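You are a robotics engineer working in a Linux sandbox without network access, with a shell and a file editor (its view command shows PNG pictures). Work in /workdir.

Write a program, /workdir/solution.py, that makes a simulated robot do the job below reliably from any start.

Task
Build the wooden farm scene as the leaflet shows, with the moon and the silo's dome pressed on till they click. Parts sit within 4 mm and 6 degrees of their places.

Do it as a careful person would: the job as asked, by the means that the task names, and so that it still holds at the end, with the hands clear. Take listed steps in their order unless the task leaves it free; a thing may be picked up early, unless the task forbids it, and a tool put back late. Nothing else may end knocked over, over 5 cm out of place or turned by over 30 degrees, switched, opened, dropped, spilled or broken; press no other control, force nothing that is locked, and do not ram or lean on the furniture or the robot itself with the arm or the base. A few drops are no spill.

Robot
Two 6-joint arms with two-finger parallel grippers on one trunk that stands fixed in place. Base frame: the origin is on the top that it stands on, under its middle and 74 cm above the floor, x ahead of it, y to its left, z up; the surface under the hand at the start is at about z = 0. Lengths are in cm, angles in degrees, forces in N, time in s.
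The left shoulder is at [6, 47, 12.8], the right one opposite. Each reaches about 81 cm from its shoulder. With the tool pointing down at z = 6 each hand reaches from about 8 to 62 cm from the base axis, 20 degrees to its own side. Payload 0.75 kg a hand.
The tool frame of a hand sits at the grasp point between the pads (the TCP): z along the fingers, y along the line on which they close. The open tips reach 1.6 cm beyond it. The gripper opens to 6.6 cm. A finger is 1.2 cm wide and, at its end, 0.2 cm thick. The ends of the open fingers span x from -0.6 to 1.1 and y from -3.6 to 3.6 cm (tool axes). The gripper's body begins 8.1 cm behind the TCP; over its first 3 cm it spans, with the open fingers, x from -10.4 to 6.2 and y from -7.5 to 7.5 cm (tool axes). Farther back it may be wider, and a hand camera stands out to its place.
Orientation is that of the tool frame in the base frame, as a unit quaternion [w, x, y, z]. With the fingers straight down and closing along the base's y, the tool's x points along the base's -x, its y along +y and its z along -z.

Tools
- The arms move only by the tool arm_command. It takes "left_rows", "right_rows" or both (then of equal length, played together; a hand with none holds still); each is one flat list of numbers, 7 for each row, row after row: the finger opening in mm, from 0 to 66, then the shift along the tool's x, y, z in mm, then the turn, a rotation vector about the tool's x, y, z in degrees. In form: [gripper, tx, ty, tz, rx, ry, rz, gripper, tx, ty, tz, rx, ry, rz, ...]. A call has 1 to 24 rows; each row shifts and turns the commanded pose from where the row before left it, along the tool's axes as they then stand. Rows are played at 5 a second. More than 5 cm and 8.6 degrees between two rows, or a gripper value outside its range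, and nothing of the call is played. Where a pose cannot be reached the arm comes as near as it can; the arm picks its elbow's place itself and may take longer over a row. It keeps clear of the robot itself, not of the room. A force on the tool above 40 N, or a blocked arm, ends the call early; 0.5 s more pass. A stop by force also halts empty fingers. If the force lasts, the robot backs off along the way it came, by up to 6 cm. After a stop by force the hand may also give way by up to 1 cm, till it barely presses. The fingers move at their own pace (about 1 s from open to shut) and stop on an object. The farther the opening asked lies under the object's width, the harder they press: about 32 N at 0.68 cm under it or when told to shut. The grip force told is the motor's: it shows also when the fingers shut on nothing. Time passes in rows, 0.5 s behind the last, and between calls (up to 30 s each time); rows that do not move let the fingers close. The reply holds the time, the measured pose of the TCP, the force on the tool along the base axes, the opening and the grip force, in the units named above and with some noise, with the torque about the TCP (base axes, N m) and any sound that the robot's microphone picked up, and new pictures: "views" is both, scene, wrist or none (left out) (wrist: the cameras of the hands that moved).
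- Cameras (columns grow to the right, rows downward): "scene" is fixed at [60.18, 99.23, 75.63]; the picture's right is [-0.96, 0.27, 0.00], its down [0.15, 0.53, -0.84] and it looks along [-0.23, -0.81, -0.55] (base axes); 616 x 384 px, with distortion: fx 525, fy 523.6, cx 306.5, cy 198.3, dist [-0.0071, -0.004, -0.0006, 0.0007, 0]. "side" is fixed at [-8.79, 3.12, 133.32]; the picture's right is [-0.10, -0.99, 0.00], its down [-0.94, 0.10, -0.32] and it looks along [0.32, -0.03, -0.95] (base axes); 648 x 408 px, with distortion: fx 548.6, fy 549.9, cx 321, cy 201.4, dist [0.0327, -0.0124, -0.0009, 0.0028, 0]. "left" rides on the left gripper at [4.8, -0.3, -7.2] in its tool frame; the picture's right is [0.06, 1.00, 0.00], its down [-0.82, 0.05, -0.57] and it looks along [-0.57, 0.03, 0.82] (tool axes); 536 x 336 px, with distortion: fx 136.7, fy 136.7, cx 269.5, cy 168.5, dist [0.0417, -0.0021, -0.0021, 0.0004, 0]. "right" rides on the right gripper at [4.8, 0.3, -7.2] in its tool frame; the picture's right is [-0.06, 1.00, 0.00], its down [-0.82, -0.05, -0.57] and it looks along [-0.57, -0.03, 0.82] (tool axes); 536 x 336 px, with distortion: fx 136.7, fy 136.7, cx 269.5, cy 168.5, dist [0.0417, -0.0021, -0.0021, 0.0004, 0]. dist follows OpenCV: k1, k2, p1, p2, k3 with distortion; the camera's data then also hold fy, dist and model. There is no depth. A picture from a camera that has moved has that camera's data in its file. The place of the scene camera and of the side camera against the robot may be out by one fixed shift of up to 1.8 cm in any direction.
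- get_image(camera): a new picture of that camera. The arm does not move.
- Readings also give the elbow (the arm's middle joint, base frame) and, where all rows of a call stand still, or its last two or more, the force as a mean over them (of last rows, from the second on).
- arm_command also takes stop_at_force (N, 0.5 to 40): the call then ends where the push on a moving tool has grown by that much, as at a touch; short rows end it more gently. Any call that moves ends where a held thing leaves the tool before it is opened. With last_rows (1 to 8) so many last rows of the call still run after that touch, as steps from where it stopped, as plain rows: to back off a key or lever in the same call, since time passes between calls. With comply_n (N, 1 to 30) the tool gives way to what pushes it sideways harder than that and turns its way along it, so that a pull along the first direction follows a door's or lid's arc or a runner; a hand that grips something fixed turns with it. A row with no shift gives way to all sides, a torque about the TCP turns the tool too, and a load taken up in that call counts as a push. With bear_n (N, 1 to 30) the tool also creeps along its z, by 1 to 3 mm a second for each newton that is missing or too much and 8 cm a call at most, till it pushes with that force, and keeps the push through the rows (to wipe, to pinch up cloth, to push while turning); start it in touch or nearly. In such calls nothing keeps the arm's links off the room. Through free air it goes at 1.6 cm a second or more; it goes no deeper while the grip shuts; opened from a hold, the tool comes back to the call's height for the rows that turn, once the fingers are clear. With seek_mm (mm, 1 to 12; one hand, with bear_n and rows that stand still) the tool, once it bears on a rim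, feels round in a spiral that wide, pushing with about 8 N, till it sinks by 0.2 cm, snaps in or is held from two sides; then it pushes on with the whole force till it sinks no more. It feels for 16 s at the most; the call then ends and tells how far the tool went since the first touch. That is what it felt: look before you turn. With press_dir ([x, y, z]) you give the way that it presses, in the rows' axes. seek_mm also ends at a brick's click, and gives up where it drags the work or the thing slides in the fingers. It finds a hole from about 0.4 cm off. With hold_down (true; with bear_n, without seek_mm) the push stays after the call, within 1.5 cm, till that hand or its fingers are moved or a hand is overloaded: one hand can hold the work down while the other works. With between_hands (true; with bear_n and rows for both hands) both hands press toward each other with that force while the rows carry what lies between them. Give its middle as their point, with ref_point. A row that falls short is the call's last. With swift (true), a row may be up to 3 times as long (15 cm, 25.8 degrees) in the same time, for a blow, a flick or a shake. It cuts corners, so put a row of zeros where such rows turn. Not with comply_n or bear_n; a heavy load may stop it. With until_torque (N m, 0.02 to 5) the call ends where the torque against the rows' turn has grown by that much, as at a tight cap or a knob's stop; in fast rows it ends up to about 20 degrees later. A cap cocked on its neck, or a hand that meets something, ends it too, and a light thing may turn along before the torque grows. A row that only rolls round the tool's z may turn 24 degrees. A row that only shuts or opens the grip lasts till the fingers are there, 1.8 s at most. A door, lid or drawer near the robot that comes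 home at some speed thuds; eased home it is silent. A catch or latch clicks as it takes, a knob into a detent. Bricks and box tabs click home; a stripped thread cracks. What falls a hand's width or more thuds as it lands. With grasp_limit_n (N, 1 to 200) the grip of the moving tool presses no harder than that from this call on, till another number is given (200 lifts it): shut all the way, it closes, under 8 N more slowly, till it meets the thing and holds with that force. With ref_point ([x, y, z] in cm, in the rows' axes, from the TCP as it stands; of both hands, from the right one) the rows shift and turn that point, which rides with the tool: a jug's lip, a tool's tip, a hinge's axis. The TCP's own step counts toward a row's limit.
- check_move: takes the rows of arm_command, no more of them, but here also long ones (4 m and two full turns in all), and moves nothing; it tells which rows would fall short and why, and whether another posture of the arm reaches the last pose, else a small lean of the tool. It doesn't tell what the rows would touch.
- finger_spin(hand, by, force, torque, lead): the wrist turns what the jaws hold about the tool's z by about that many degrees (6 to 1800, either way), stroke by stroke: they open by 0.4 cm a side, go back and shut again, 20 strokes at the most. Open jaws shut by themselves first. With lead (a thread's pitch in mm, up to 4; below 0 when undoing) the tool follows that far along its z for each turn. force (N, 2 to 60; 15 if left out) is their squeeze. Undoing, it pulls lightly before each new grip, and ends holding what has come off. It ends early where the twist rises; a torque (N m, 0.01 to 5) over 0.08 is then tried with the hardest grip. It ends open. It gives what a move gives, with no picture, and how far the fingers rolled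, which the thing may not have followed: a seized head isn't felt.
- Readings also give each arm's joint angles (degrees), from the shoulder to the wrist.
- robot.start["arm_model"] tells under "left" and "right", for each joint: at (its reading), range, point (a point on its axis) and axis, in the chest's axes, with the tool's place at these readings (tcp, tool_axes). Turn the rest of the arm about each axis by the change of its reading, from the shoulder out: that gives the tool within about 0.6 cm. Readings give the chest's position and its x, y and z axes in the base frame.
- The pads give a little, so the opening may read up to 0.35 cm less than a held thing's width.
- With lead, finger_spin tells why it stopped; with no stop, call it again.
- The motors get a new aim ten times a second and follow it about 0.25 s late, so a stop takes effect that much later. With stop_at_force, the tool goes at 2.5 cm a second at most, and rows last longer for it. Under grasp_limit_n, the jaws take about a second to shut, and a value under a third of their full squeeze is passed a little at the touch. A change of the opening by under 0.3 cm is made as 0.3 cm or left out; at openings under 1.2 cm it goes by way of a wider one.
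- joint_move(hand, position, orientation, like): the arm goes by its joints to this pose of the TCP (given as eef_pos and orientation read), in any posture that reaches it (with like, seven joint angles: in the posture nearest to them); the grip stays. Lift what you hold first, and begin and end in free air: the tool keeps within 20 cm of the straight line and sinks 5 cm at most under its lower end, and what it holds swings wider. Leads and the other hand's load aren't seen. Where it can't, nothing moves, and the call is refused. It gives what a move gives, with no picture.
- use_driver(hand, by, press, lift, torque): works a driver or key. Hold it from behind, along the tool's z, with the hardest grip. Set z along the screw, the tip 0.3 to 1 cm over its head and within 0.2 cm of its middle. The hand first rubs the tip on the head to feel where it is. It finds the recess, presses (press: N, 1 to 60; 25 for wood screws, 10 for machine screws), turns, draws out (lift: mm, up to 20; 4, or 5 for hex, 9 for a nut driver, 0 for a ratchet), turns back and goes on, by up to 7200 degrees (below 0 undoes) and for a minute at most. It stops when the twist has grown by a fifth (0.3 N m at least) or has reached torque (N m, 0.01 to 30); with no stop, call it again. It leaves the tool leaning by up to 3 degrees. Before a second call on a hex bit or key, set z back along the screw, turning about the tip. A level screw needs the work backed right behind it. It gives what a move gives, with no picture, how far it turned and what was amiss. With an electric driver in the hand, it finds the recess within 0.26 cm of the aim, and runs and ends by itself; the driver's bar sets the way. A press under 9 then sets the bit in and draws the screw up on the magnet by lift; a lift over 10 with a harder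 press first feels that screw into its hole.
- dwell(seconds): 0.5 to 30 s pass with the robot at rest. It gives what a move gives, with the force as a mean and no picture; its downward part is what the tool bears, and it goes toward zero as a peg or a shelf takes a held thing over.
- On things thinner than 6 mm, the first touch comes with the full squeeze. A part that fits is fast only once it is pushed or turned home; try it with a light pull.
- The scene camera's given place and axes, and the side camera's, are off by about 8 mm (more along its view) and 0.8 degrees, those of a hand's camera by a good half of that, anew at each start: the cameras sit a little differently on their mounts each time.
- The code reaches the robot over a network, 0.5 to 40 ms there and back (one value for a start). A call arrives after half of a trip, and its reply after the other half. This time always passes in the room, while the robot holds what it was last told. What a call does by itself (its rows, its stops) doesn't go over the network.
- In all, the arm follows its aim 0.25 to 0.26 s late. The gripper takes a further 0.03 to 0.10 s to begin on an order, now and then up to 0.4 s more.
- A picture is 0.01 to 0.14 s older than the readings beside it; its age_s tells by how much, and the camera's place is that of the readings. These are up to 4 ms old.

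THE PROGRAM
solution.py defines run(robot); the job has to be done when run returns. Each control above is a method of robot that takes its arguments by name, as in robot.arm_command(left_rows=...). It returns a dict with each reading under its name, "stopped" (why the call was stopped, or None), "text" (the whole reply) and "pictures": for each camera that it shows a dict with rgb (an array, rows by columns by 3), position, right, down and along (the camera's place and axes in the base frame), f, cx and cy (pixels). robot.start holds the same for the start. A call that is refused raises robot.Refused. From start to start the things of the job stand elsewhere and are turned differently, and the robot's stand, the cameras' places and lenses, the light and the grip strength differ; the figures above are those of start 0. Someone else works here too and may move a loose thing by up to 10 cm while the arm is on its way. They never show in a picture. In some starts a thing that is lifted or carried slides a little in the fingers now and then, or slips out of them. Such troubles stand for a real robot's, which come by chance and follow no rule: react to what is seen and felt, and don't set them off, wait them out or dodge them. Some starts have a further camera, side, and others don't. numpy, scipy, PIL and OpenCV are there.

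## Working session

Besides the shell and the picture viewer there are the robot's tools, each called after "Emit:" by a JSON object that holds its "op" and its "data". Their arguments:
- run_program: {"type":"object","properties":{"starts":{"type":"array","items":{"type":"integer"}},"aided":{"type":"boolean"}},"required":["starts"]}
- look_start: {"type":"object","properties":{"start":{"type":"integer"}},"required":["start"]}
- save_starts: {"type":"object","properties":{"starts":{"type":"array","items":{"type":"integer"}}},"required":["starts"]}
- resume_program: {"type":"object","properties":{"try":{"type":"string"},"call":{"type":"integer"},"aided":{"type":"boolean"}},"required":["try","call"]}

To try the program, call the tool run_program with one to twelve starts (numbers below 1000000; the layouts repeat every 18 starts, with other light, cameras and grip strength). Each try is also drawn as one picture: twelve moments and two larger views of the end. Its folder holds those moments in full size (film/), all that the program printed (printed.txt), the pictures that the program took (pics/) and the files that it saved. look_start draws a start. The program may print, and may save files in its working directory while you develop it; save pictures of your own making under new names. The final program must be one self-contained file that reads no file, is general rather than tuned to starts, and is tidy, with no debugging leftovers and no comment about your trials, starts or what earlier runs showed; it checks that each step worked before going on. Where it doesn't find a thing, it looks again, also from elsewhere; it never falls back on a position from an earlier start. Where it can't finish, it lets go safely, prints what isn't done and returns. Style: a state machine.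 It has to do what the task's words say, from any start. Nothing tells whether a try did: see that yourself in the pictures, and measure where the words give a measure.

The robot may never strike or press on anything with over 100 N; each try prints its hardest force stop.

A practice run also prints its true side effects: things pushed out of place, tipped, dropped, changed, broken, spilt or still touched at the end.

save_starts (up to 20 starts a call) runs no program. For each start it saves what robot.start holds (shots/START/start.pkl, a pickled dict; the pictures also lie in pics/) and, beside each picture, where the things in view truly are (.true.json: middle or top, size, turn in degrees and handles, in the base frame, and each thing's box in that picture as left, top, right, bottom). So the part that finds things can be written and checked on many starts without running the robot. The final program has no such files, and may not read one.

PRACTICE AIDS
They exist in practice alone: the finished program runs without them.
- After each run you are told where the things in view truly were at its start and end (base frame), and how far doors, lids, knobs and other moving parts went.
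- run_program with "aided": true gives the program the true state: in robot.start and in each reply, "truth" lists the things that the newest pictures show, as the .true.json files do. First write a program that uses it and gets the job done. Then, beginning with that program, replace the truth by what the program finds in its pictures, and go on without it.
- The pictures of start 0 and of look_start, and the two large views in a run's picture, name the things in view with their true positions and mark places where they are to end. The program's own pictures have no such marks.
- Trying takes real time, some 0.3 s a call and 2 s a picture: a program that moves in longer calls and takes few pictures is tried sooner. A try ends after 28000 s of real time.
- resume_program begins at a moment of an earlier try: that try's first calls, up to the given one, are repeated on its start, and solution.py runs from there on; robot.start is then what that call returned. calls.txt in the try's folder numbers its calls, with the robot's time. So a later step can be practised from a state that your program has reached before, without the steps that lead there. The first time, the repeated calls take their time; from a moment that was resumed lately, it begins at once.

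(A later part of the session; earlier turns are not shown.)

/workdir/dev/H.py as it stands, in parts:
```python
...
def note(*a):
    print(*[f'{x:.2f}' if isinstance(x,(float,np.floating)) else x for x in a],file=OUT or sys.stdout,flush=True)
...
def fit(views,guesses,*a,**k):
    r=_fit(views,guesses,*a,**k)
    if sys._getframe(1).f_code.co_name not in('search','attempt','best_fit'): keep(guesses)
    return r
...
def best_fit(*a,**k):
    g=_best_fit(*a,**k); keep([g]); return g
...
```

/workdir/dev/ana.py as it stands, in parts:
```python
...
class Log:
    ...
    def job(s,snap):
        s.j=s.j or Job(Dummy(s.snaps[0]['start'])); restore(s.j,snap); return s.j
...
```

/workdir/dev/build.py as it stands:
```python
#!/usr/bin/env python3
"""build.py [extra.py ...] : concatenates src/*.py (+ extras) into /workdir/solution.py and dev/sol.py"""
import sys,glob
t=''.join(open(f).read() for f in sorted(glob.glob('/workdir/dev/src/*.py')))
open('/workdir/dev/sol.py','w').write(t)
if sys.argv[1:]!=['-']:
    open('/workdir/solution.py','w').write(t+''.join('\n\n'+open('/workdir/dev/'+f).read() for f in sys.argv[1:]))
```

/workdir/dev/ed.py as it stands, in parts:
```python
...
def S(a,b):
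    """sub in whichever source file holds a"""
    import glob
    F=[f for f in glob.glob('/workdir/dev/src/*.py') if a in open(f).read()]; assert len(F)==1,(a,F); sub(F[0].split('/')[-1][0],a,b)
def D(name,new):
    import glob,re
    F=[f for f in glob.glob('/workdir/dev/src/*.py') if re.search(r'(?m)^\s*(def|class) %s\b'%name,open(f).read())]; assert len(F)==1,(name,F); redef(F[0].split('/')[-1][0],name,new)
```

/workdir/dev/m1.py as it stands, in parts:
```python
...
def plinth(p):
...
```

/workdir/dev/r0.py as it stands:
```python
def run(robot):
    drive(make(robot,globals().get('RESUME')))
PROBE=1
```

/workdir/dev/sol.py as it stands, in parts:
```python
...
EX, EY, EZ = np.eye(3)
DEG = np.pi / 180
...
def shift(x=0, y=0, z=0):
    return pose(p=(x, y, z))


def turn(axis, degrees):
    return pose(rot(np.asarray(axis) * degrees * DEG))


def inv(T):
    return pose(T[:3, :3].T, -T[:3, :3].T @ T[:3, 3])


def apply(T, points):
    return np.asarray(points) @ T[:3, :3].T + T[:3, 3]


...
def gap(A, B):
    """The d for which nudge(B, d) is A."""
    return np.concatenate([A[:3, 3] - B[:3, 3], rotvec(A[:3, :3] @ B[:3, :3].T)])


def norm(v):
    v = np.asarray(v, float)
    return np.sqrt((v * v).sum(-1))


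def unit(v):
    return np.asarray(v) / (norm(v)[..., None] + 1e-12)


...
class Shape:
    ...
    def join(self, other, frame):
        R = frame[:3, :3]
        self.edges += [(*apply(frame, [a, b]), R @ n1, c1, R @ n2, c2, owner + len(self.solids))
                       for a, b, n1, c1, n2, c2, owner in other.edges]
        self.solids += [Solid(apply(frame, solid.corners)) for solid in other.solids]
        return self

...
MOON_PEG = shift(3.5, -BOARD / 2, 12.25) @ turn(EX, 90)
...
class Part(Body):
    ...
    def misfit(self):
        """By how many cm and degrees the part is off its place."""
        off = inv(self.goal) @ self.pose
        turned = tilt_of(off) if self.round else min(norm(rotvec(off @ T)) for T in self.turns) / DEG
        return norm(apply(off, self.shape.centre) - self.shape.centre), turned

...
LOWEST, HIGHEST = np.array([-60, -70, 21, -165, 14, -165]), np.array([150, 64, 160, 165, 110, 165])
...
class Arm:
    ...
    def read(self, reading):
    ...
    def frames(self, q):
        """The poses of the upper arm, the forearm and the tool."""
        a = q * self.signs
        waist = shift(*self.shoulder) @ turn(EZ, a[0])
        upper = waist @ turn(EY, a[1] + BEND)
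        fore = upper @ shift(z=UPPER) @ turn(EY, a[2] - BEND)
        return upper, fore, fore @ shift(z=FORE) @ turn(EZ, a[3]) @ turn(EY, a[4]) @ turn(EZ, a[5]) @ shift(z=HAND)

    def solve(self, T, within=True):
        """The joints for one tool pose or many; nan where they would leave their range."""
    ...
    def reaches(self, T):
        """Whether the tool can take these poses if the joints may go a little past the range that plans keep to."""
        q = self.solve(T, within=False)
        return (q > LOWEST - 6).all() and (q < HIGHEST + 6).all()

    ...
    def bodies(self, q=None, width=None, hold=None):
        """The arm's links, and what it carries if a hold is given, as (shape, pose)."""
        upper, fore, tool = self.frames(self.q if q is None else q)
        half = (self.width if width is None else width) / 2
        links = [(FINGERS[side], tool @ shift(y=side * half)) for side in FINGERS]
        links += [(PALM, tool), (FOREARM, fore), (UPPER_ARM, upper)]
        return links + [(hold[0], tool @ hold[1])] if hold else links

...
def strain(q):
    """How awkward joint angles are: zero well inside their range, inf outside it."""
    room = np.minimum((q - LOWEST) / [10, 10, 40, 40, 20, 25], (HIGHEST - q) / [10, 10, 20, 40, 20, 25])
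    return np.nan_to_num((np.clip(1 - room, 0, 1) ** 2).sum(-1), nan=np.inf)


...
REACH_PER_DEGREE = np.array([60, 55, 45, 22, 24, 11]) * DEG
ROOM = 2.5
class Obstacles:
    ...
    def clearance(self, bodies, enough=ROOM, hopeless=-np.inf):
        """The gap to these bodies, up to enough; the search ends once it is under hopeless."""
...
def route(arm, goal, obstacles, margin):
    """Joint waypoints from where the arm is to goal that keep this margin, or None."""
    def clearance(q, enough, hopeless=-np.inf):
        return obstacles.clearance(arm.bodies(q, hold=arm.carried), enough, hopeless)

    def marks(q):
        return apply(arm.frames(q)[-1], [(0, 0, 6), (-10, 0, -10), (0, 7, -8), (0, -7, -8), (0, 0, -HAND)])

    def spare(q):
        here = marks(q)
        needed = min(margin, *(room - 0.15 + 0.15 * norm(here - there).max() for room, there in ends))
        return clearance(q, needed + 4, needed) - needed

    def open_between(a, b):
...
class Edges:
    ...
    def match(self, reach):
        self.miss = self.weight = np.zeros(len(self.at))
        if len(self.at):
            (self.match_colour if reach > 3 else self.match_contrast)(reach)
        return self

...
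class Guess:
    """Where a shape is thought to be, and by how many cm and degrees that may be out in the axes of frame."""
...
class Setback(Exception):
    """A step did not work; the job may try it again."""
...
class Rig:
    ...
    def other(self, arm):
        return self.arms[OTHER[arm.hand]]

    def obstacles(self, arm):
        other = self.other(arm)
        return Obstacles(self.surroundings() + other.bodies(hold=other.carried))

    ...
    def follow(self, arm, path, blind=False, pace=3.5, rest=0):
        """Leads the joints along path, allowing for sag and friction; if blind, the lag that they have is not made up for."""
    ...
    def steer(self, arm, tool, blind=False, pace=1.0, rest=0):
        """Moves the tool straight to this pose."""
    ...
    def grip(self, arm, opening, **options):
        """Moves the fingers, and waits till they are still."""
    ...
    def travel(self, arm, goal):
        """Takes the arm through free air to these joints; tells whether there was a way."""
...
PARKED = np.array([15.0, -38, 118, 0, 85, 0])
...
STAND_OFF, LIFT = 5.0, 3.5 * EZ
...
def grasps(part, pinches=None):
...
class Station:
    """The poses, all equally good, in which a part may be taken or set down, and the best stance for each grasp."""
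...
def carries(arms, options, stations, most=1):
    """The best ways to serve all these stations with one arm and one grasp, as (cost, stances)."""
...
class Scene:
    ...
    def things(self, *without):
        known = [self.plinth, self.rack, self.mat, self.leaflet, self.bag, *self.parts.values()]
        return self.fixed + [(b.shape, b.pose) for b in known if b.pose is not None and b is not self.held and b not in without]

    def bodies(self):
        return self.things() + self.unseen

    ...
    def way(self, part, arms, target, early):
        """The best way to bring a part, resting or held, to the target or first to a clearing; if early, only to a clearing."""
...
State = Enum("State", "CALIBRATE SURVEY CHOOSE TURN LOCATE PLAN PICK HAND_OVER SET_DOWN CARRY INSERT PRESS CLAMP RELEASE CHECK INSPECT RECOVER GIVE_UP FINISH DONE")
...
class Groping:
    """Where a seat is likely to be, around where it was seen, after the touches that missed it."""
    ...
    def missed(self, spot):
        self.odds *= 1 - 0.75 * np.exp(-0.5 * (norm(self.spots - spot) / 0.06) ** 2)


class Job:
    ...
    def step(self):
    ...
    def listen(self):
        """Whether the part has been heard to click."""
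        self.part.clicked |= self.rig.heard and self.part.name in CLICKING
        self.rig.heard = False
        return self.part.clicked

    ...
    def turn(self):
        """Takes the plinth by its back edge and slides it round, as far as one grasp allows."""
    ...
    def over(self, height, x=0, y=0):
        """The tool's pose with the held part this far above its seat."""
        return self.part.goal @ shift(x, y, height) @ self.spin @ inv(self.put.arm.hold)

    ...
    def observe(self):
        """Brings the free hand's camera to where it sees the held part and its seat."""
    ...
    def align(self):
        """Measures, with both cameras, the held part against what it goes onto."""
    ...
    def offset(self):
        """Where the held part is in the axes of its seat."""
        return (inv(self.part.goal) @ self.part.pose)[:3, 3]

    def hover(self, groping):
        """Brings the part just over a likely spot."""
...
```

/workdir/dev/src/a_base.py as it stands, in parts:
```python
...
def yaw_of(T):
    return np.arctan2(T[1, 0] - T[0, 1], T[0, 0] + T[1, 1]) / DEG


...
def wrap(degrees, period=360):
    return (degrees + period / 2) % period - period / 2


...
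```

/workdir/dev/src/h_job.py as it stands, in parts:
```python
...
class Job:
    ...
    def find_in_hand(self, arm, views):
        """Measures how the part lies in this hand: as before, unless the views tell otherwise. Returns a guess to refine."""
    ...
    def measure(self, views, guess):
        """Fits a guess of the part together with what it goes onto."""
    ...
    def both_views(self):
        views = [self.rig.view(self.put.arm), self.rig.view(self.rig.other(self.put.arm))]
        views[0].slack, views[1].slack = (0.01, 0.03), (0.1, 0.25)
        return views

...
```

```bash
cd /workdir/dev; python3 - <<'E'
import glob,re
import numpy as np
for d in sorted(glob.glob('/workdir/runs/033*')):
    print(d[-7:]); L=open(d+'/notes.txt').read().split('\n'); i=[k for k,l in enumerate(L) if l.startswith('== CLAMP')][0]; cur=''
    for l in L[i:]:
        w=l.replace('[',' ').replace(']',' ').split()
        if not w: continue
        if w[0]=='in': ih=f'q{w[2]} d({w[4]},{w[6]},{w[8]})'
        if w[0]=='ROUND': print(cur) if cur else 0; cur=f' {w[1]} lean {w[2]} {ih}:'
        if w[0]=='hop': cur+=f' [{w[1]},{w[2]}]'+('*'+f'>({w[9]},{w[10]},{w[11]})' if float(w[4])<2.3 else '')
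        if w[0] in('SETBACK',) or 'Error' in l: cur+=' '+l
    print(cur)
E
```

```text
start54
 B lean 0.44 q0.69 d(-0.12,0.05,2.39): [-0.04,0.03]*>(-0.,0.01,0.)
 A lean 0.17 q0.70 d(-0.02,0.06,-0.46): [0.01,-0.06] [0.03,0.08] [0.02,0.]*>(-0.03,-0.03,-0.09)
 B lean 0.12 q0.69 d(0.01,0.02,-1.56): [0.01,-0.04]*>(0.,-0.02,0.01)
 A lean -0.11 q0.74 d(-0.,0.03,-0.76): [-0.03,0.01] [-0.02,-0.03] [0.08,0.02] [-0.02,0.14] [-0.08,0.02]*>(0.09,-0.05,-0.15)
 B lean 0.30 q0.66 d(-0.06,0.01,-0.17): [-0.05,0.01]*>(-0.01,-0.02,0.01)
 A lean 0.12 q0.71 d(0.,0.02,-0.96): [0.07,0.04] [-0.05,-0.08]*>(0.08,-0.01,-0.13)
start55
 B lean 0.04 q0.76 d(-0.06,0.07,-0.66): [-0.01,0.06] [-0.01,0.]*>(0.01,-0.06,-0.03)
 A lean -0.02 q0.75 d(-0.02,0.06,0.05): [0.,-0.]*>(0.04,-0.02,-0.04)
 B lean 0.10 q0.77 d(-0.03,0.03,0.7): [0.,-0.]*>(-0.01,-0.04,-0.02)
 A lean -0.02 q0.76 d(0.01,0.07,-0.9): [0.01,-0.07]*>(0.11,0.,-0.1)
 B lean 0.13 q0.76 d(-0.,0.04,-1.41): [0.02,0.07] [-0.,0.02]*>(0.02,-0.03,-0.04)
 A lean -0.09 q0.76 d(0.,0.08,-0.57): [0.02,0.06] [0.02,-0.08]*>(0.09,0.03,-0.15)
start57
 A lean 0.13 q0.76 d(-0.12,0.03,-1.3): [-0.03,-0.]*>(0.1,-0.02,-0.15)
 B lean 0.02 q0.75 d(-0.02,0.1,-0.24): [0.03,0.09] [0.01,-0.08]*>(0.01,-0.02,-0.02)
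 A lean -0.07 q0.81 d(-0.02,0.06,-0.28): [-0.05,0.03] [-0.02,0.] [0.09,-0.08] [-0.,0.08] [-0.08,-0.04]*>(0.12,-0.04,-0.19)
 B lean -0.05 q0.78 d(0.,0.01,-1.41): [-0.03,0.01]*>(0.05,-0.02,-0.11)
 A lean 0.00 q0.78 d(-0.02,0.07,0.14): [0.03,0.03] [-0.07,0.08]*>(0.15,-0.07,-0.17)
 B lean 0.03 q0.75 d(0.03,0.03,-1.24): [-0.,-0.04]*>(-0.03,-0.04,0.04)
start58
 B lean 0.09 q0.74 d(-0.08,-0.01,-0.4): [0.,-0.01]*>(-0.03,-0.02,0.01)
 A lean 0.25 q0.82 d(0.,0.09,-0.32): [-0.04,-0.02] [-0.01,0.07] [0.02,0.]*>(-0.01,0.02,-0.05)
 B lean 0.15 q0.78 d(-0.01,0.04,0.18): [-0.01,-0.04]*>(-0.01,0.,-0.01)
 A lean 0.14 q0.82 d(0.01,0.11,-0.6): [0.07,0.08] [-0.08,-0.02]*>(0.07,-0.01,-0.11)
 B lean 0.25 q0.80 d(-0.,0.09,-0.21): [0.03,-0.] [-0.07,0.03] [-0.01,-0.02]*>(-0.03,0.,-0.03)
 A lean 0.21 q0.71 d(-0.01,0.04,0.11): [0.01,-0.01] [-0.05,0.05] [0.01,-0.]*>(0.01,-0.02,-0.05)
start59
 B lean 0.10 q0.70 d(-0.11,-0.01,1.57): [0.02,0.01]*>(-0.01,-0.09,-0.06)
 A lean 0.17 q0.74 d(0.05,0.04,-3.15): [-0.06,0.02] [0.04,-0.] [0.02,-0.04] [-0.01,0.06] [-0.13,-0.1] [0.08,0.08] [-0.06,-0.05]
 B lean 0.22 q0.71 d(-0.02,-0.,0.43): [0.,0.]*>(-0.08,0.01,0.03)
 A lean 0.08 q0.71 d(-0.03,0.03,0.94): [0.02,0.03] [-0.05,0.06] [-0.,-0.]*>(0.06,-0.02,-0.07)
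 B lean 0.10 q0.75 d(0.03,0.06,-2.32): [-0.02,0.03]*>(0.03,-0.03,-0.02)
 A lean 0.04 q0.77 d(-0.,0.05,-0.52): [0.04,-0.04] [-0.06,0.05] [0.08,0.09] [-0.09,-0.04]*>(0.1,0.04,-0.2)
start62
 B lean 0.12 q0.69 d(-0.02,-0.1,0.61): [-0.04,0.04] [0.05,-0.06] [-0.02,0.09] [-0.01,-0.03]*>(0.01,-0.02,-0.04)
 A lean 0.25 q0.79 d(-0.,0.13,-0.78): [-0.06,0.05] [0.04,-0.04] [0.,-0.03]*>(0.06,0.01,-0.13)
 B lean 0.21 q0.76 d(0.01,0.06,-1.67): [0.04,-0.08] [0.01,-0.02]*>(0.,-0.04,-0.02)
 A lean 0.25 q0.80 d(-0.,0.11,-0.79): [-0.01,0.01] [-0.01,-0.03] [0.05,0.09] [0.06,-0.06] [-0.09,0.01]*>(0.13,-0.01,-0.15)
 B lean 0.29 q0.78 d(-0.01,0.07,-0.63): [-0.02,-0.06]*>(0.01,-0.01,-0.02)
 A lean 0.29 q0.78 d(-0.01,0.09,-0.48): [-0.03,-0.03] [0.,0.06] [0.07,0.02] [-0.05,0.08]*>(0.09,-0.09,-0.09)
```

```bash
cd /workdir/dev; python3 - <<'E'
from ed import *
D('clamp_stance','''
    def clamp_stance(self, arm, bodies):
        """How this arm can get its fingers round the moon and the sky together, clear of these bodies."""
        sky = self.parts["sky"]
        station = Station([sky.pose], Obstacles(self.scene.things(sky, self.parts["moon"]) + bodies), 0 * EZ)
        found = carries([arm], grasps(sky, [(apply(MOON_PEG, EZ), EY, 4.2)]), [station])
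        return found[0][1][0] if found else None
''')
D('clamp','''
    def clamp(self):
        """The moon tips the sky back in its slot; the free hand then squeezes the two together, so that the plinth feels no push."""
        part, sky, rig, arm = self.part, self.part.carrier, self.rig, self.put.arm
        helper = rig.other(arm)
        for _ in range(3):
            self.observe()
            self.align()
            upright = sky.pose @ turn(EX, -gap(inv(sky.goal) @ sky.pose, np.eye(4))[3] / DEG)
            sky.pose = upright @ turn(EX, -1.5)
            rig.steer(arm, self.over(part.depth + 0.9))
            stance = self.clamp_stance(helper, arm.bodies(arm.solve(self.over(0), within=False)))
            if not stance or not rig.travel(helper, helper.solve(stance.tool @ shift(z=-8))):
                raise Setback("the free hand cannot get round the moon")
            for back in (8, 5, 3, 1.5, 0.6, 0):
                rig.steer(helper, stance.tool @ shift(z=-back))
            groping = Groping((0, -0.02))
            for _ in range(6):
                if self.squeeze(groping):
                    break
                rig.grip(helper, stance.opening)
                rig.steer(arm, self.over(part.depth + 0.9), blind=True)
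            else:
                rig.steer(arm, self.over(part.depth + 1.6))
            rig.grip(helper, stance.opening)
            for back in (1, 3, 5, 8):
                rig.steer(helper, stance.tool @ shift(z=-back))
            sky.pose = upright
            if part.clicked:
                return State.RELEASE
        raise Setback("the moon does not click")

    def squeeze(self, groping):
        """Closes the free hand gently, and with all its force if the peg has entered the moon; tells whether it clicked."""
        rig, arm, helper = self.rig, self.put.arm, self.rig.other(self.put.arm)
        self.hover(groping)
        spot = self.offset
        for opening in (2.9, 2.55, 2.2):
            rig.grip(helper, opening)
        note("hop", spot - [0, 0, self.part.depth], helper.width)
        if helper.width < 2.3:
            rig.grip(arm, arm.grasp.width + 0.6)
            rig.grip(helper, 0)
            note("clamped" if self.listen() else "NB no snap", helper.width, helper.squeeze)
            if not self.listen():
                rig.grip(arm, 0)
        groping.missed(spot[:2])
        return self.listen()
''')
E
python3 build.py H.py r0.py
cat > x.py <<'E'
from ana import *
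L=Log('032_start54')
sn=[s for s in L.snaps if s['state']=='PLAN' and s['calls']==386][0]; j=L.job(sn); j.step(); arm=j.put.arm; rig=j.rig
tool=j.put.place@inv(arm.hold); goal=arm.solve(shift(*LIFT)@tool); ob=rig.obstacles(arm)
print('q',arm.q,'goal',goal,'other',rig.other(arm).q,rig.other(arm).tool[:3,3],arm.tool[:3,3],tool[:3,3])
for q in (arm.q,goal): print([round(ob.clearance([b]),2) for b in arm.bodies(q,hold=arm.carried)])
o=rig.other(arm); print([round(Obstacles(o.bodies()).clearance([b],9),2) for b in arm.bodies(hold=arm.carried)])
for up,back in ((4, 0), (10, 0), (18, 0), (0, 5), (0, 10), (6, 6), (12, 8)):
    for q0 in (arm.q,goal):
        q=arm.solve(shift(z=up) @ arm.frames(q0)[-1] @ shift(z=-back)); print(up,back,q, np.isfinite(q).all() and round(ob.clearance(arm.bodies(q,hold=arm.carried),9),2),end=' | ')
    print()
E
python3 x.py; ./w 032_start57 1060 1090 | cut -c1-140;  ./w 032_start61 150 200 | cut -c1-140
```

```text
plan right right True 2.06 30.20 5.60
q [  77.13   37.    110.12 -119.16   92.24  119.06] goal [  -3.14   36.04   75.15   29.36   79.67 -116.55] other [ 52.9   30.2   58.15  16.2   71.23 141.56] [36.28 -1.78 18.63] [33.42 -5.22 13.91] [ 54.04 -39.98   1.95]
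[np.float64(1.64), np.float64(1.66), np.float64(1.63), np.float64(2.38), 2.5, np.float64(1.18)]
[2.5, 2.5, 2.5, 2.5, 2.5, 2.5]
[np.float64(3.4), np.float64(3.4), np.float64(8.23), 9, 9, np.float64(2.74)]
4 0 [  77.13   30.83  110.84 -119.23   89.58  114.29] -0.08 | 4 0 [  -3.14   33.4    71.79   28.96   84.91 -113.6 ] 6.71 | 
10 0 [  77.13   22.48  110.01 -118.86   85.12  106.27] -0.42 | 10 0 [  -3.14   31.02   64.21   28.9    93.63 -108.78] 8.38 | 
18 0 [  77.13   13.66  105.4  -117.17   78.78   94.29] 0.78 | 18 0 [  -3.14   32.07   47.07   30.41  107.63 -100.71] 8.24 | 
0 5 [  83.83   37.8   113.69 -113.19   97.23  121.47] 0.66 | 0 5 [  -5.84   34.86   68.6    28.39   87.68 -115.07] 5.86 | 
0 10 [  91.05   39.38  115.69 -106.37  101.49  123.76] -0.25 | 0 10 [  -8.45   35.29   59.48   28.04   96.56 -113.24] 6.54 | 
6 6 [  85.24   28.23  115.61 -112.78   94.93  114.09] 1.73 | 6 6 [  -6.37   33.14   58.33   28.61   98.48 -109.81] 8.09 | 
12 8 [  88.11   19.64  116.01 -111.21   93.59  105.78] 1.42 | 12 8 [nan nan nan nan nan nan] False | 
== CARRY barn roof call 1075
SETBACK CARRY barn roof there is no way to the place of the barn roof 
== RECOVER barn roof call 1075
plinth 0.64 0.64 [0.08 0.06 0.15 0.51 0.22 0.38]
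== PLAN barn roof call 1077
plan right right False 2.36 18.31 5.20
== CARRY barn roof call 1077
SETBACK CARRY barn roof there is no way to the place of the barn roof 
== RECOVER barn roof call 1077
plinth 0.64 0.64 [0. -0. 0. -0.01 -0.01 -0.01]
== PLAN barn roof call 1079
plan right right False 2.36 18.30 5.20
== CARRY barn roof call 1079
SETBACK CARRY barn roof there is no way to the place of the barn roof 
== RECOVER barn roof call 1079
plinth 0.64 0.64 [-0. -0. -0. 0.02 0. -0.02]
== PLAN barn roof call 1081
plan right right False 2.36 18.31 5.20
== CARRY barn roof call 1081
SETBACK CARRY barn roof there is no way to the place of the barn roof 
== RECOVER barn roof call 1081
plinth 0.64 0.64 [-0. 0.01 -0. 0.01 0. 0.04]
== PLAN barn roof call 1083
plan right right False 2.36 18.32 5.20
== CARRY barn roof call 1083
SETBACK CARRY barn roof there is no way to the place of the barn roof 
== RECOVER barn roof call 1083
plinth 0.64 0.64 [-0. -0.02 0. -0.02 -0. -0.02]
== PLAN barn roof call 1085
plan right right False 2.36 18.30 5.20
== CARRY barn roof call 1085
SETBACK CARRY barn roof there is no way to the place of the barn roof 
== GIVE_UP barn roof call 1085
plinth 0.63 0.63 [0. 0. 0. 0. -0. -0.]
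down [0.01 0.13 0.05]
down [-0.05 0.11 0.01]
down [-0.05 0.09 0.06]
down [-0.08 0.07 0.05]
down [-0.08 0.06 -0.13]
down [-0.09 0.06 -0.3]
down [-0.09 0.05 -0.5]
== CARRY sky call 164
== INSERT sky call 168
stick 0.77 0.78
in hand 0.77 363.25 [-0.08 -0.04 0.22 -0.08 0.23 -0.1]
measure 0.78 [-0.01 -0.05 0.01 -0.04 0.01 -0.03] 0.92 [0.07 -0.02 -0.08 0.03 0.12 -0.01]
pq 0.92 923.75 0.92 923.75
hop [-0.09 -0.02 0.02] [0.21 0.25 -1.29]
== RELEASE sky call 186
== CHECK sky call 193
measure 0.79 [0.08 0. -0.08 -0.2 -0.1 0.03] 0.90 [0.02 0.01 0.01 -0.11 -0.08 0.05]
pq 0.90 914.75 0.90 914.75
CHECK 0.79 [0.03 0.07 -0.1] 0.13 0.09
== CHOOSE sky call 195
== LOCATE moon call 195
SETBACK LOCATE moon the left arm has no way out 
== RECOVER moon call 195
plinth 0.85 0.85 [-0.02 -0.04 0.07 0.12 -0.12 0.04]
== LOCATE moon call 197
SETBACK LOCATE moon the left arm has no way out 
== RECOVER moon call 197
plinth 0.87 0.87 [0. -0. -0. 0.01 -0.01 -0.01]
== LOCATE moon call 199
SETBACK LOCATE moon the left arm has no way out 
== RECOVER moon call 199
plinth 0.87 0.87 [-0. 0. -0. -0. 0. 0.01]
```

```bash
cd /workdir/dev; python3 - <<'E'
from ed import *
S('''    ends = [(clearance(q, ROOM), marks(q)) for q in (arm.q, goal)]
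    if open_between(arm.q, goal):
        return [goal]
    chance = np.random.default_rng(0)
    nodes = [arm.solve(shift(z=up) @ arm.frames(q)[-1] @ shift(z=-back))
             for q in (arm.q, goal) for up, back in ((4, 0), (10, 0), (18, 0), (0, 5), (0, 10), (6, 6), (12, 8))]
    for share in np.linspace(0, 1, 60):
        raised = np.array([0, -30, 15, 0, 0, 0]) * chance.random()
        nodes.append(arm.q + share * (goal - arm.q) + raised + chance.normal(size=6) * [8, 4, 8, 12, 12, 15])
    nodes = np.array([arm.q, goal] + [q for q in nodes if np.isfinite(strain(q)) and (q > LOWEST).all() and (q < HIGHEST).all() and spare(q) > 0])
''','''    def usable(joints):
        return [q for q in joints if (q > LOWEST).all() and (q < HIGHEST).all() and spare(q) > 0]

    def into_the_open(q):
        for size in np.linspace(2, 7, 8):
            shifted = arm.solve(np.array([shift(*size * unit(way)) @ arm.frames(q)[-1] for way in chance.normal(size=(15, 3))]))
            turned = q + size * chance.normal(size=(15, 6)) * [0.6, 0.6, 0.6, 2, 2, 2]
            options = sorted(usable([*shifted, *turned]), key=lambda other: -clearance(other, 15))
            q = next((other for other in options if open_between(q, other)), q)
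            yield q

    ends = [(clearance(q, ROOM), marks(q)) for q in (arm.q, goal)]
    if open_between(arm.q, goal):
        return [goal]
    chance = np.random.default_rng(effort)
    nodes = [arm.solve(shift(z=up) @ arm.frames(q)[-1] @ shift(z=-back))
             for q in (arm.q, goal) for up, back in ((4, 0), (10, 0), (18, 0), (0, 5), (0, 10), (6, 6), (12, 8))]
    for share in np.linspace(0, 1, 60):
        raised = np.array([0, -30, 15, 0, 0, 0]) * chance.random()
        nodes.append(arm.q + share * (goal - arm.q) + raised + chance.normal(size=6) * [8, 4, 8, 12, 12, 15])
    nodes += [q for end in (arm.q, goal) * effort for q in into_the_open(end)]
    nodes = np.array([arm.q, goal] + usable(nodes))
''')
S('''def route(arm, goal, obstacles, margin):
    """Joint waypoints from where the arm is to goal that keep this margin, or None."""''','''def route(arm, goal, obstacles, margin, effort=0):
    """Joint waypoints from where the arm is to goal that keep this margin, or None. With effort it feels its way out of corners."""''')
S("for _ in range(250):\n        length","for _ in range(250 * (1 + effort)):\n        length")
D('travel','''
    def travel(self, arm, goal, first=True):
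        """Takes the arm through free air to these joints, if need be after parking the idle arm; tells whether there was a way."""
        if np.isnan(goal).any():
            return False
        obstacles, other = self.obstacles(arm), self.other(arm)
        path = route(arm, goal, obstacles, ROOM) or route(arm, goal, obstacles, 0.6 * ROOM)
        if not path and first and not other.load and not other.parked and self.travel(other, PARKED, False):
            note("NB parked other")
            return self.travel(arm, goal, False)
        if not path: note("NB hard route", arm.hand)
        path = path or route(arm, goal, obstacles, 0.6 * ROOM, 1) or route(arm, goal, obstacles, 0.4 * ROOM, 2)
        if not path:
            return False
        last = ([arm.q] + path)[-2] - goal
        self.follow(arm, path[:-1] + [goal + last * min(0.5, 5 / (norm(last * REACH_PER_DEGREE) + 1e-6))], rest=1)
        self.follow(arm, [goal], pace=1.5, rest=2)
        return True
''')
S("if np.abs(arm.q - PARKED).max() > 6 and not self.travel","if not arm.parked and not self.travel")
S('''PARKED = np.array([15.0, -38, 118, 0, 85, 0])


''','')
S('''WIDEST, TIP = 6.6, 1.6
''','''PARKED = np.array([15.0, -38, 118, 0, 85, 0])
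WIDEST, TIP = 6.6, 1.6
''')
S('''    @property
    def holding(self):''','''    @property
    def parked(self):
        return np.abs(self.q - PARKED).max() < 6

    @property
    def holding(self):''')
S('''        if not rig.travel(arm, arm.solve(self.over(part.depth + 3))):
''','''        if not any(rig.travel(arm, arm.solve(self.over(part.depth + height))) for height in (3, 2.2, 1.5)):
''')
S('''        for height in (2, 1.3):
            rig.steer(arm, self.over(part.depth + height))
''','''        for height in (min(2, self.offset[2] - part.depth), 1.3):
            rig.steer(arm, self.over(part.depth + height))
''')
E
python3 build.py H.py r0.py
cat > x.py <<'E'
from ana import *
L=Log('032_start54')
sn=[s for s in L.snaps if s['state']=='PLAN' and s['calls']==386][0]; j=L.job(sn); j.step(); arm=j.put.arm; rig=j.rig
tool=j.put.place@inv(arm.hold); goal=arm.solve(shift(*LIFT)@tool); ob=rig.obstacles(arm)
for m,e in ((2.5,0),(1.5,0),(1.5,1),(1,2)):
    t=time.time(); r=route(arm,goal,ob,m,e); print(m,e,r and np.array(r),time.time()-t)
E
python3 x.py; ./w 032_start57 500 680 "stick|pq|plinth" | cut -c1-140
```

```text
plan right right True 2.06 30.20 5.60
2.5 0 None 0.11723113059997559
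1.5 0 None 0.12889766693115234
1.5 1 [[  82.49   25.41  122.98 -114.64   95.36  118.89]
 [  61.15   19.13  117.45  -90.94  100.86   73.95]
 [  31.14   19.68   95.77  -45.24   71.8    -7.31]
 [  -3.14   36.04   75.15   29.36   79.67 -116.55]] 1.5052134990692139
1 2 [[  79.13   28.63  117.16 -117.96  106.1   111.  ]
 [   9.75   19.28   82.91    8.31   81.21  -65.18]
 [  -3.14   36.04   75.15   29.36   79.67 -116.55]] 2.5623624324798584
== CARRY green hill call 510
== INSERT green hill call 514
stick 0.75 0.75
in hand 0.75 189.75 [-0.02 -0.03 -0.01 -0.39 -0.45 0.13]
measure 0.72 [0.04 -0.04 -0. -1.08 0.52 -0.01] 0.88 [0.01 -0.05 0.13 0.08 -0.16 0.3]
pq 0.88 1084.75 0.88 1084.75
hop [-0.08 0.02 0.13] [-0.32 0.46 -1.27]
== RELEASE green hill call 533
== CHECK green hill call 540
measure 0.84 [-0.17 -0.12 0.6 -6.72 -1.64 -0.8] 0.87 [0.11 -0.11 -0.03 0.12 -0.03 -0.35]
pq 0.87 1087.75 0.87 1087.75
CHECK 0.84 [0.07 0.15 0.56] 0.63 7.51
SETBACK CHECK green hill the green hill does not sit right 
== RECOVER green hill call 542
plinth 0.85 0.85 [-0.01 0.05 -0.01 -0.03 0.45 -0.16]
== LOCATE green hill call 544
located 0.83 [-0. 0.06 -0.02 -0.56 0.49 -1.02]
measure 0.83 [-0.02 -0.04 0.05 -0.22 -0.02 -0.14] 0.91 [0.01 -0.07 -0.01 0.21 -0.05 0.18]
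pq 0.91 991.75 0.91 991.75
== PLAN green hill call 556
plan left left False 4.90 62.84 1.10
== PICK green hill call 556
again 0.84 48.45 57.75 [-0.02 0.03 -0.01 0.3 0.17 0.2]
grip 0.49 28.20 [0.34 -0.08 -0.1 -0.29 -0.2 0.11]
== CARRY green hill call 573
== INSERT green hill call 577
stick 0.77 0.78
in hand 0.77 216.75 [-0.09 -0.03 -0.05 0.5 -0.44 0.18]
measure 0.75 [0.07 -0.04 0.02 0.39 -0.17 0.41] 0.89 [0.01 -0.01 0.02 -0.27 -0.32 -0.]
pq 0.89 1037.75 0.89 1037.75
hop [-0. -0.07 0.12] [-0.36 0.38 -1.24]
== RELEASE green hill call 594
== CHECK green hill call 601
measure 0.76 [0.07 0.29 0.62 -7.8 -1.41 -0.] 0.87 [0.03 -0.08 0.01 0.08 -0.04 -0.23]
pq 0.87 1015.75 0.87 1015.75
CHECK 0.76 [0.04 0.1 0.63] 0.71 8.00
SETBACK CHECK green hill the green hill does not sit right 
== RECOVER green hill call 603
plinth 0.84 0.84 [0.02 0.06 -0.04 0. 0.35 -0.11]
== LOCATE green hill call 605
located 0.83 [0.07 -0.01 -0.07 -0.23 1.1 -0.73]
measure 0.82 [-0.01 -0.02 0.01 -0. 0.05 0.05] 0.93 [0.02 -0.05 -0.01 0.14 0.03 0.1]
pq 0.93 1154.75 0.93 1154.75
== PLAN green hill call 617
plan left left False 4.87 62.89 1.10
== PICK green hill call 617
again 0.84 49.44 57.75 [-0. 0.02 0.01 0.04 -0.02 -0.03]
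grip 0.49 28.10 [0. 0.04 -0. -0.01 -0.18 0.16]
== CARRY green hill call 634
== INSERT green hill call 638
stick 0.72 0.73
in hand 0.72 188.50 [-0. -0.02 -0.01 -0.11 -0.22 -0.16]
measure 0.71 [0.01 -0.03 0.05 -0.6 0.42 -0.14] 0.88 [-0.01 -0.01 0.07 -0.19 -0.41 -0.15]
pq 0.88 1090.75 0.88 1090.75
hop [-0.06 -0.02 -0.03] [-0.17 0.32 -0.61]
stick 0.79 0.79
in hand 0.79 183.25 [-0.09 -0.04 -0.04 -0.1 -2.52 -0.07]
measure 0.76 [0.1 -0.06 0.02 -0.56 -0.09 -0.14] 0.89 [0.02 -0.02 -0.01 0.02 -0.02 0.01]
pq 0.89 1095.25 0.89 1095.25
hop [-0.08 -0.07 0.19] [-0.39 0.3 -1.12]
== RELEASE green hill call 668
== CHECK green hill call 675
measure 0.75 [-0.02 -0.13 0.51 -6.28 -0.26 -0.39] 0.86 [-0. 0.01 -0.02 0.12 0.09 -0.04]
pq 0.86 1093.50 0.86 1093.50
CHECK 0.75 [0.06 0.12 0.56] 0.64 7.13
SETBACK CHECK green hill the green hill does not sit right 
== RECOVER green hill call 677
plinth 0.84 0.84 [-0.01 0.04 -0.01 -0.09 0.37 -0.08]
== LOCATE green hill call 679
located 0.81 [0.01 0.1 0. -0.93 0.57 -1.23]
measure 0.79 [-0.01 -0.03 0.03 -0.29 -0.1 -0.18] 0.90 [0.02 -0.03 -0. 0.22 -0.01 0.19]
pq 0.90 1254.00 0.90 1254.00
```

```bash
cd /workdir/dev; cat > w <<'E'
#!/usr/bin/env python3
import sys,glob,re
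a=sys.argv[1:]; d=sorted(glob.glob('/workdir/runs/%s*'%a[0]))[-1]; lo,hi=int(a[1]),int(a[2]); ex=a[3] if a[3:] else 'stick|pq'; W=int(a[4]) if a[4:] else 130; c=0
for l in open(d+'/notes.txt').read().split('\n'):
    if l.startswith('=='): c=int(l.split()[-3]); l=' '.join(l.split()[:-2])
    if lo<=c<=hi and l.strip() and not re.match(ex,l): print(re.sub(r'\s+',' ',l).replace('[ ','[').replace(' ]',']')[:W])
E
./w 032_start61 960 1120; ./w 032_start61 1290 1400 | cut -c1-90;  ./w 032_start61 400 660 "^(?!CHECK|hop|== REL|plan)"
```

```text
== PLAN autumn tree call 962
plan right right False 1.96 27.22 5.00
== PICK autumn tree call 962
again 0.89 47.02 48.00 [-0.01 0.01 -0. -0.04 -0.07 0.65]
grip 2.49 32.40 [0.03 0.08 0.24 0.07 0.47 -0.13]
== CARRY autumn tree call 979
== INSERT autumn tree call 983
in hand 0.77 68.00 [0.14 0.02 -0.19 -0.33 -18.55 -0.19]
measure 0.62 [0.01 0.02 -0.01 -0.18 -0.18 -0.09] 0.76 [0.02 0.02 0.01 0.04 0.05 0.06]
hop [0.06 0.01 0.14] [-0.44 -0.44 -1.18]
== RELEASE autumn tree call 1003
== CHECK autumn tree call 1010
measure 0.13 [0.1 0.31 -0.07 -0.7 -0.16 0.34] 0.81 [0.04 -0.02 -0.04 -0.1 0.1 -0.04]
CHECK 0.13 [-0.29 0.07 -0.04] 0.33 0.65
SETBACK CHECK autumn tree the autumn tree does not sit right 
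== RECOVER autumn tree call 1012
plinth 0.77 0.77 [0.03 -0. 0.09 0.04 -0.02 0.05]
== LOCATE autumn tree call 1026
located 0.23 [-1.45 0.29 0.06 -2.65 -1.91 1.35]
around 0.68
SETBACK LOCATE autumn tree the autumn tree is not where it was 
== RECOVER autumn tree call 1037
plinth 0.73 0.73 [-0.11 0.01 0. 0.06 -0.05 0.14]
== LOCATE autumn tree call 1039
located 0.78 [0.09 0.06 -0.11 -1.29 -0.44 -0.91]
measure 0.77 [-0.01 -0.01 0.04 -0.26 1.39 1.05] 0.92 [0.07 0.04 -0.06 -0.14 -0.35 -0.24]
== PLAN autumn tree call 1045
plan left left False 3.47 45.49 5.00
== PICK autumn tree call 1045
again 0.83 65.77 71.00 [0.06 -0.01 -0.04 0.38 0.34 0.38]
grip 2.62 32.50 [0.09 0.09 0.04 0.06 0.38 -0.16]
== CARRY autumn tree call 1066
== INSERT autumn tree call 1071
in hand 0.83 123.00 [0.14 -0.03 -0.11 0.3 -0.58 -0.13]
measure 0.85 [0.04 -0.04 -0.07 0.24 -0.32 -0.09] 0.78 [0.05 -0.07 0.05 0.31 0.41 0.3]
hop [0.13 -0.16 0.01] [0.14 -0.08 0.01]
in hand 0.83 124.00 [0. -0. 0.02 -0.08 -0.52 0.08]
measure 0.83 [0.02 -0.04 -0.04 0.17 0.15 -0.02] 0.79 [-0.01 0.03 -0.01 0.09 0.11 -0.02]
hop [-0.07 -0. -0.06] [0.12 0.15 -0.09]
in hand 0.81 118.00 [-0.03 -0.01 0.03 -0.07 0.85 0.12]
measure 0.81 [0.01 -0.03 -0.03 0.18 0.47 0.] 0.78 [0.02 -0.02 -0.01 -0.1 -0.04 0.09]
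hop [-0.09 0.02 0.07] [0.07 0.03 -1.33]
== RELEASE autumn tree call 1111
== CHECK autumn tree call 1118
measure 0.82 [0.04 0.15 -0.14 -0.42 0.41 0.89] 0.80 [-0.01 0.02 -0.02 0.13 0.08 -0.02]
CHECK 0.82 [0.05 0. -0.14] 0.14 0.77
== CHOOSE autumn tree call 1120
== LOCATE cow call 1120
located 0.69 [-0.13 -0.12 -0.06 -0.06 0.37 1.15]
== CHECK right fence call 1294
measure 0.83 [0.01 0. -0.19 0.4 -0.5 0.29] 0.68 [-0. -0.03 -0.02 -0.06 -0.02 -0.12]
CHECK 0.83 [-0.03 0.04 -0.17] 0.18 0.78
== CHOOSE right fence call 1296
== INSPECT None call 1296
plinth 0.77 0.77 [-0.06 0.09 0.01 -0. 0.04 -0.16]
final sky 0.73 396.00 [-0.01 0.12 -0.16 0.39 0.06 0.3]
NB final moon 0.00 0.00 [43.5 -14.35 19.49 -73.76 67.81 65.58]
final wide hill 0.97 420.50 [-0.05 0.11 -0.19 0.52 0.14 0.29]
final ploughed hill 0.89 174.75 [-0.03 0.08 -0.12 0.33 -0.42 -0.35]
final green hill 0.73 163.00 [-0.04 -0.02 -0.2 -0.69 0.29 0.47]
final house 0.78 119.50 [-0.04 0. -0.13 0.12 -0.46 -1.91]
final silo 0.70 97.00 [-0.04 0. 0.01 -0.38 -0.29 -90.73]
final barn 0.81 139.00 [-0.05 0.01 -0.05 -0.36 0. -0.72]
final house roof 0.78 301.00 [-0. 0.03 -0.05 0.99 -0.24 176.69]
final dome 0.87 132.00 [-0.03 -0.14 -0.12 -0.88 -1.81 -1.09]
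final barn roof 0.67 329.25 [-0.02 -0.01 -0.02 -0.55 0.07 0.02]
final tall fir 0.75 147.50 [-0. 0. -0.13 -0.53 0.49 120.27]
final left fir 0.80 103.50 [0.09 -0.07 -0.17 -0.82 -0.13 89.44]
final right fir 0.68 110.50 [0.01 -0.06 -0.23 -0.59 0.9 134.55]
final autumn tree 0.65 137.00 [0.04 0.03 -0.23 -0.54 -0.42 60.45]
final cow 0.72 287.50 [0.04 0.01 -0.17 -0.05 -0.39 0.58]
final left fence 0.82 241.75 [0.21 0.05 -0.12 0.94 -2.18 -0.1]
final right fence 0.79 170.25 [0.03 0.03 -0.11 0.53 0.4 0.32]
== FINISH None call 1315
== RELEASE green hill call 400
CHECK 0.87 [0.01 0. -0.16] 0.16 0.64
plan right right False 1.27 0.06 6.40
hop [0.01 0.01 0.19] [-0.04 0.02 -1.11]
== RELEASE house call 456
CHECK 0.83 [0.01 0.01 -0.03] 0.04 0.62
plan right right False 1.28 9.25 4.80
hop [0.07 -0.04 0.17] [-0.05 0.11 -1.09]
== RELEASE silo call 513
CHECK 0.82 [-0.03 -0.05 0.02] 0.03 0.62
plan right right False 3.07 36.16 6.20
hop [0.05 -0.08 0.08] [-0.03 0.09 -1.12]
== RELEASE barn call 570
CHECK 0.83 [-0.01 0.03 -0.04] 0.05 0.60
plan right right False 1.71 0.68 5.80
hop [0.08 -0.1 0.01] [-0.03 -0. -0.82]
== RELEASE house roof call 627
CHECK 0.76 [0. -0.02 0.09] 0.09 1.69
plan right right False 2.51 8.28 5.10
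```

```bash
cd /workdir/dev; python3 - <<'E'
from ed import *
D('let_go','''
    def let_go(self, arm, opening, tool=None):
        """Takes the strain off the hand at this pose, or else where it is, opens it and backs it out."""
        tool = arm.tool if tool is None else tool
        self.rig.steer(arm, tool, blind=True)
        self.rig.grip(arm, opening)
        arm.load = None
        for back in (0, 0.5, 1.5, 3, STAND_OFF):
            if arm.reaches(tool @ shift(z=-back)):
                self.rig.steer(arm, tool @ shift(z=-back))
''')
S("self.let_go(self.put.arm, self.put.opening)\n","self.let_go(self.put.arm, self.put.opening, self.over(self.offset[2]))\n")
S('''            if home:
                return State.RELEASE
''','''            if home and self.gone_in():
                return State.RELEASE
''')
S('''    def insert(self):
''','''    def gone_in(self):
        """Looks whether the part has sunk into its seat, rather than given way in the fingers."""
        arm = self.put.arm
        self.rig.steer(arm, self.over(self.offset[2]), blind=True)
        hold, views = arm.hold, self.both_views()
        self.measure(views, self.find_in_hand(arm, views))
        note("gone in", self.offset, *self.part.misfit)
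        inside = norm(self.offset) < 0.6 and self.part.misfit[1] < 10
        if not inside: note("NB not in", self.offset, *self.part.misfit)
        arm.hold = inv(arm.tool) @ self.part.pose
        return inside

    def insert(self):
''')
S("        hold, views = arm.hold, self.both_views()\n","        views = self.both_views()\n")
S('''            note("stick", guess.quality, moved.quality)
            guess = moved if moved.quality > guess.quality + 0.05 else guess
''','''            note("stick", guess.quality, guess.expected, moved.quality, moved.expected)
            guess = moved if moved.quality > guess.quality + 0.05 and moved.borne_out > guess.borne_out else guess
''')
S('''    @property
    def quality(self):
        """The share of the expected edges that the pictures bear out."""
        return sum(edges.borne_out for edges in self.edges) / (self.expected + 5)
''','''    @property
    def borne_out(self):
        return sum(edges.borne_out for edges in self.edges)

    @property
    def quality(self):
        """The share of the expected edges that the pictures bear out."""
        return self.borne_out / (self.expected + 5)
''')
E
python3 build.py H.py r0.py; grep -n "gone_in" -A12 src/h_job.py | head -16
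```

```text
456:    def gone_in(self):
457-        """Looks whether the part has sunk into its seat, rather than given way in the fingers."""
458-        arm = self.put.arm
459-        self.rig.steer(arm, self.over(self.offset[2]), blind=True)
460-        views = self.both_views()
461-        self.measure(views, self.find_in_hand(arm, views))
462-        note("gone in", self.offset, *self.part.misfit)
463-        inside = norm(self.offset) < 0.6 and self.part.misfit[1] < 10
464-        if not inside: note("NB not in", self.offset, *self.part.misfit)
465-        arm.hold = inv(arm.tool) @ self.part.pose
466-        return inside
467-
468-    def insert(self):
--
479:            if home and self.gone_in():
480-                return State.RELEASE
```

```bash
cd /workdir/dev; python3 - <<'E'
from ed import *
S('''    @property
    def sits_right(self):''','''    @property
    def twisted(self):
        """Whether this is a roof whose play, added to that of its building, has turned it too far on the plinth."""
        return "roof" in self.name and abs(wrap(yaw_of(self.pose) - yaw_of(self.carrier.carrier.pose), 180)) > 4

    @property
    def sits_right(self):''')
S("[2, 3] < 0.3 and askew < 5.5","[2, 3] < 0.3 and askew < 5.5 and not self.twisted")
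S('''            guess = Guess(part.shape, part.pose, part.play, part.pose)
            fit(views, [guess], scene.things(part), (3, 2, 1.5))
''','''            guess = best_fit(views, part.shape, [part.pose @ turn(EZ, yaw) for yaw in (0, -3, 3)], part.play, scene.things(part), part.pose)
''')
S('''            part.seated = part.clicked or guess.quality > 0.25 or guess.expected < 15
''','''            part.pose = guess.pose
            part.seated = part.clicked or guess.expected < 15 or (guess.quality > 0.25 and not part.twisted)
''')
E
python3 build.py H.py r0.py; grep -n "def wrap" -A3 src/a_base.py
```

```text
89:def wrap(degrees, period=360):
90-    return (degrees + period / 2) % period - period / 2
91-
92-
```

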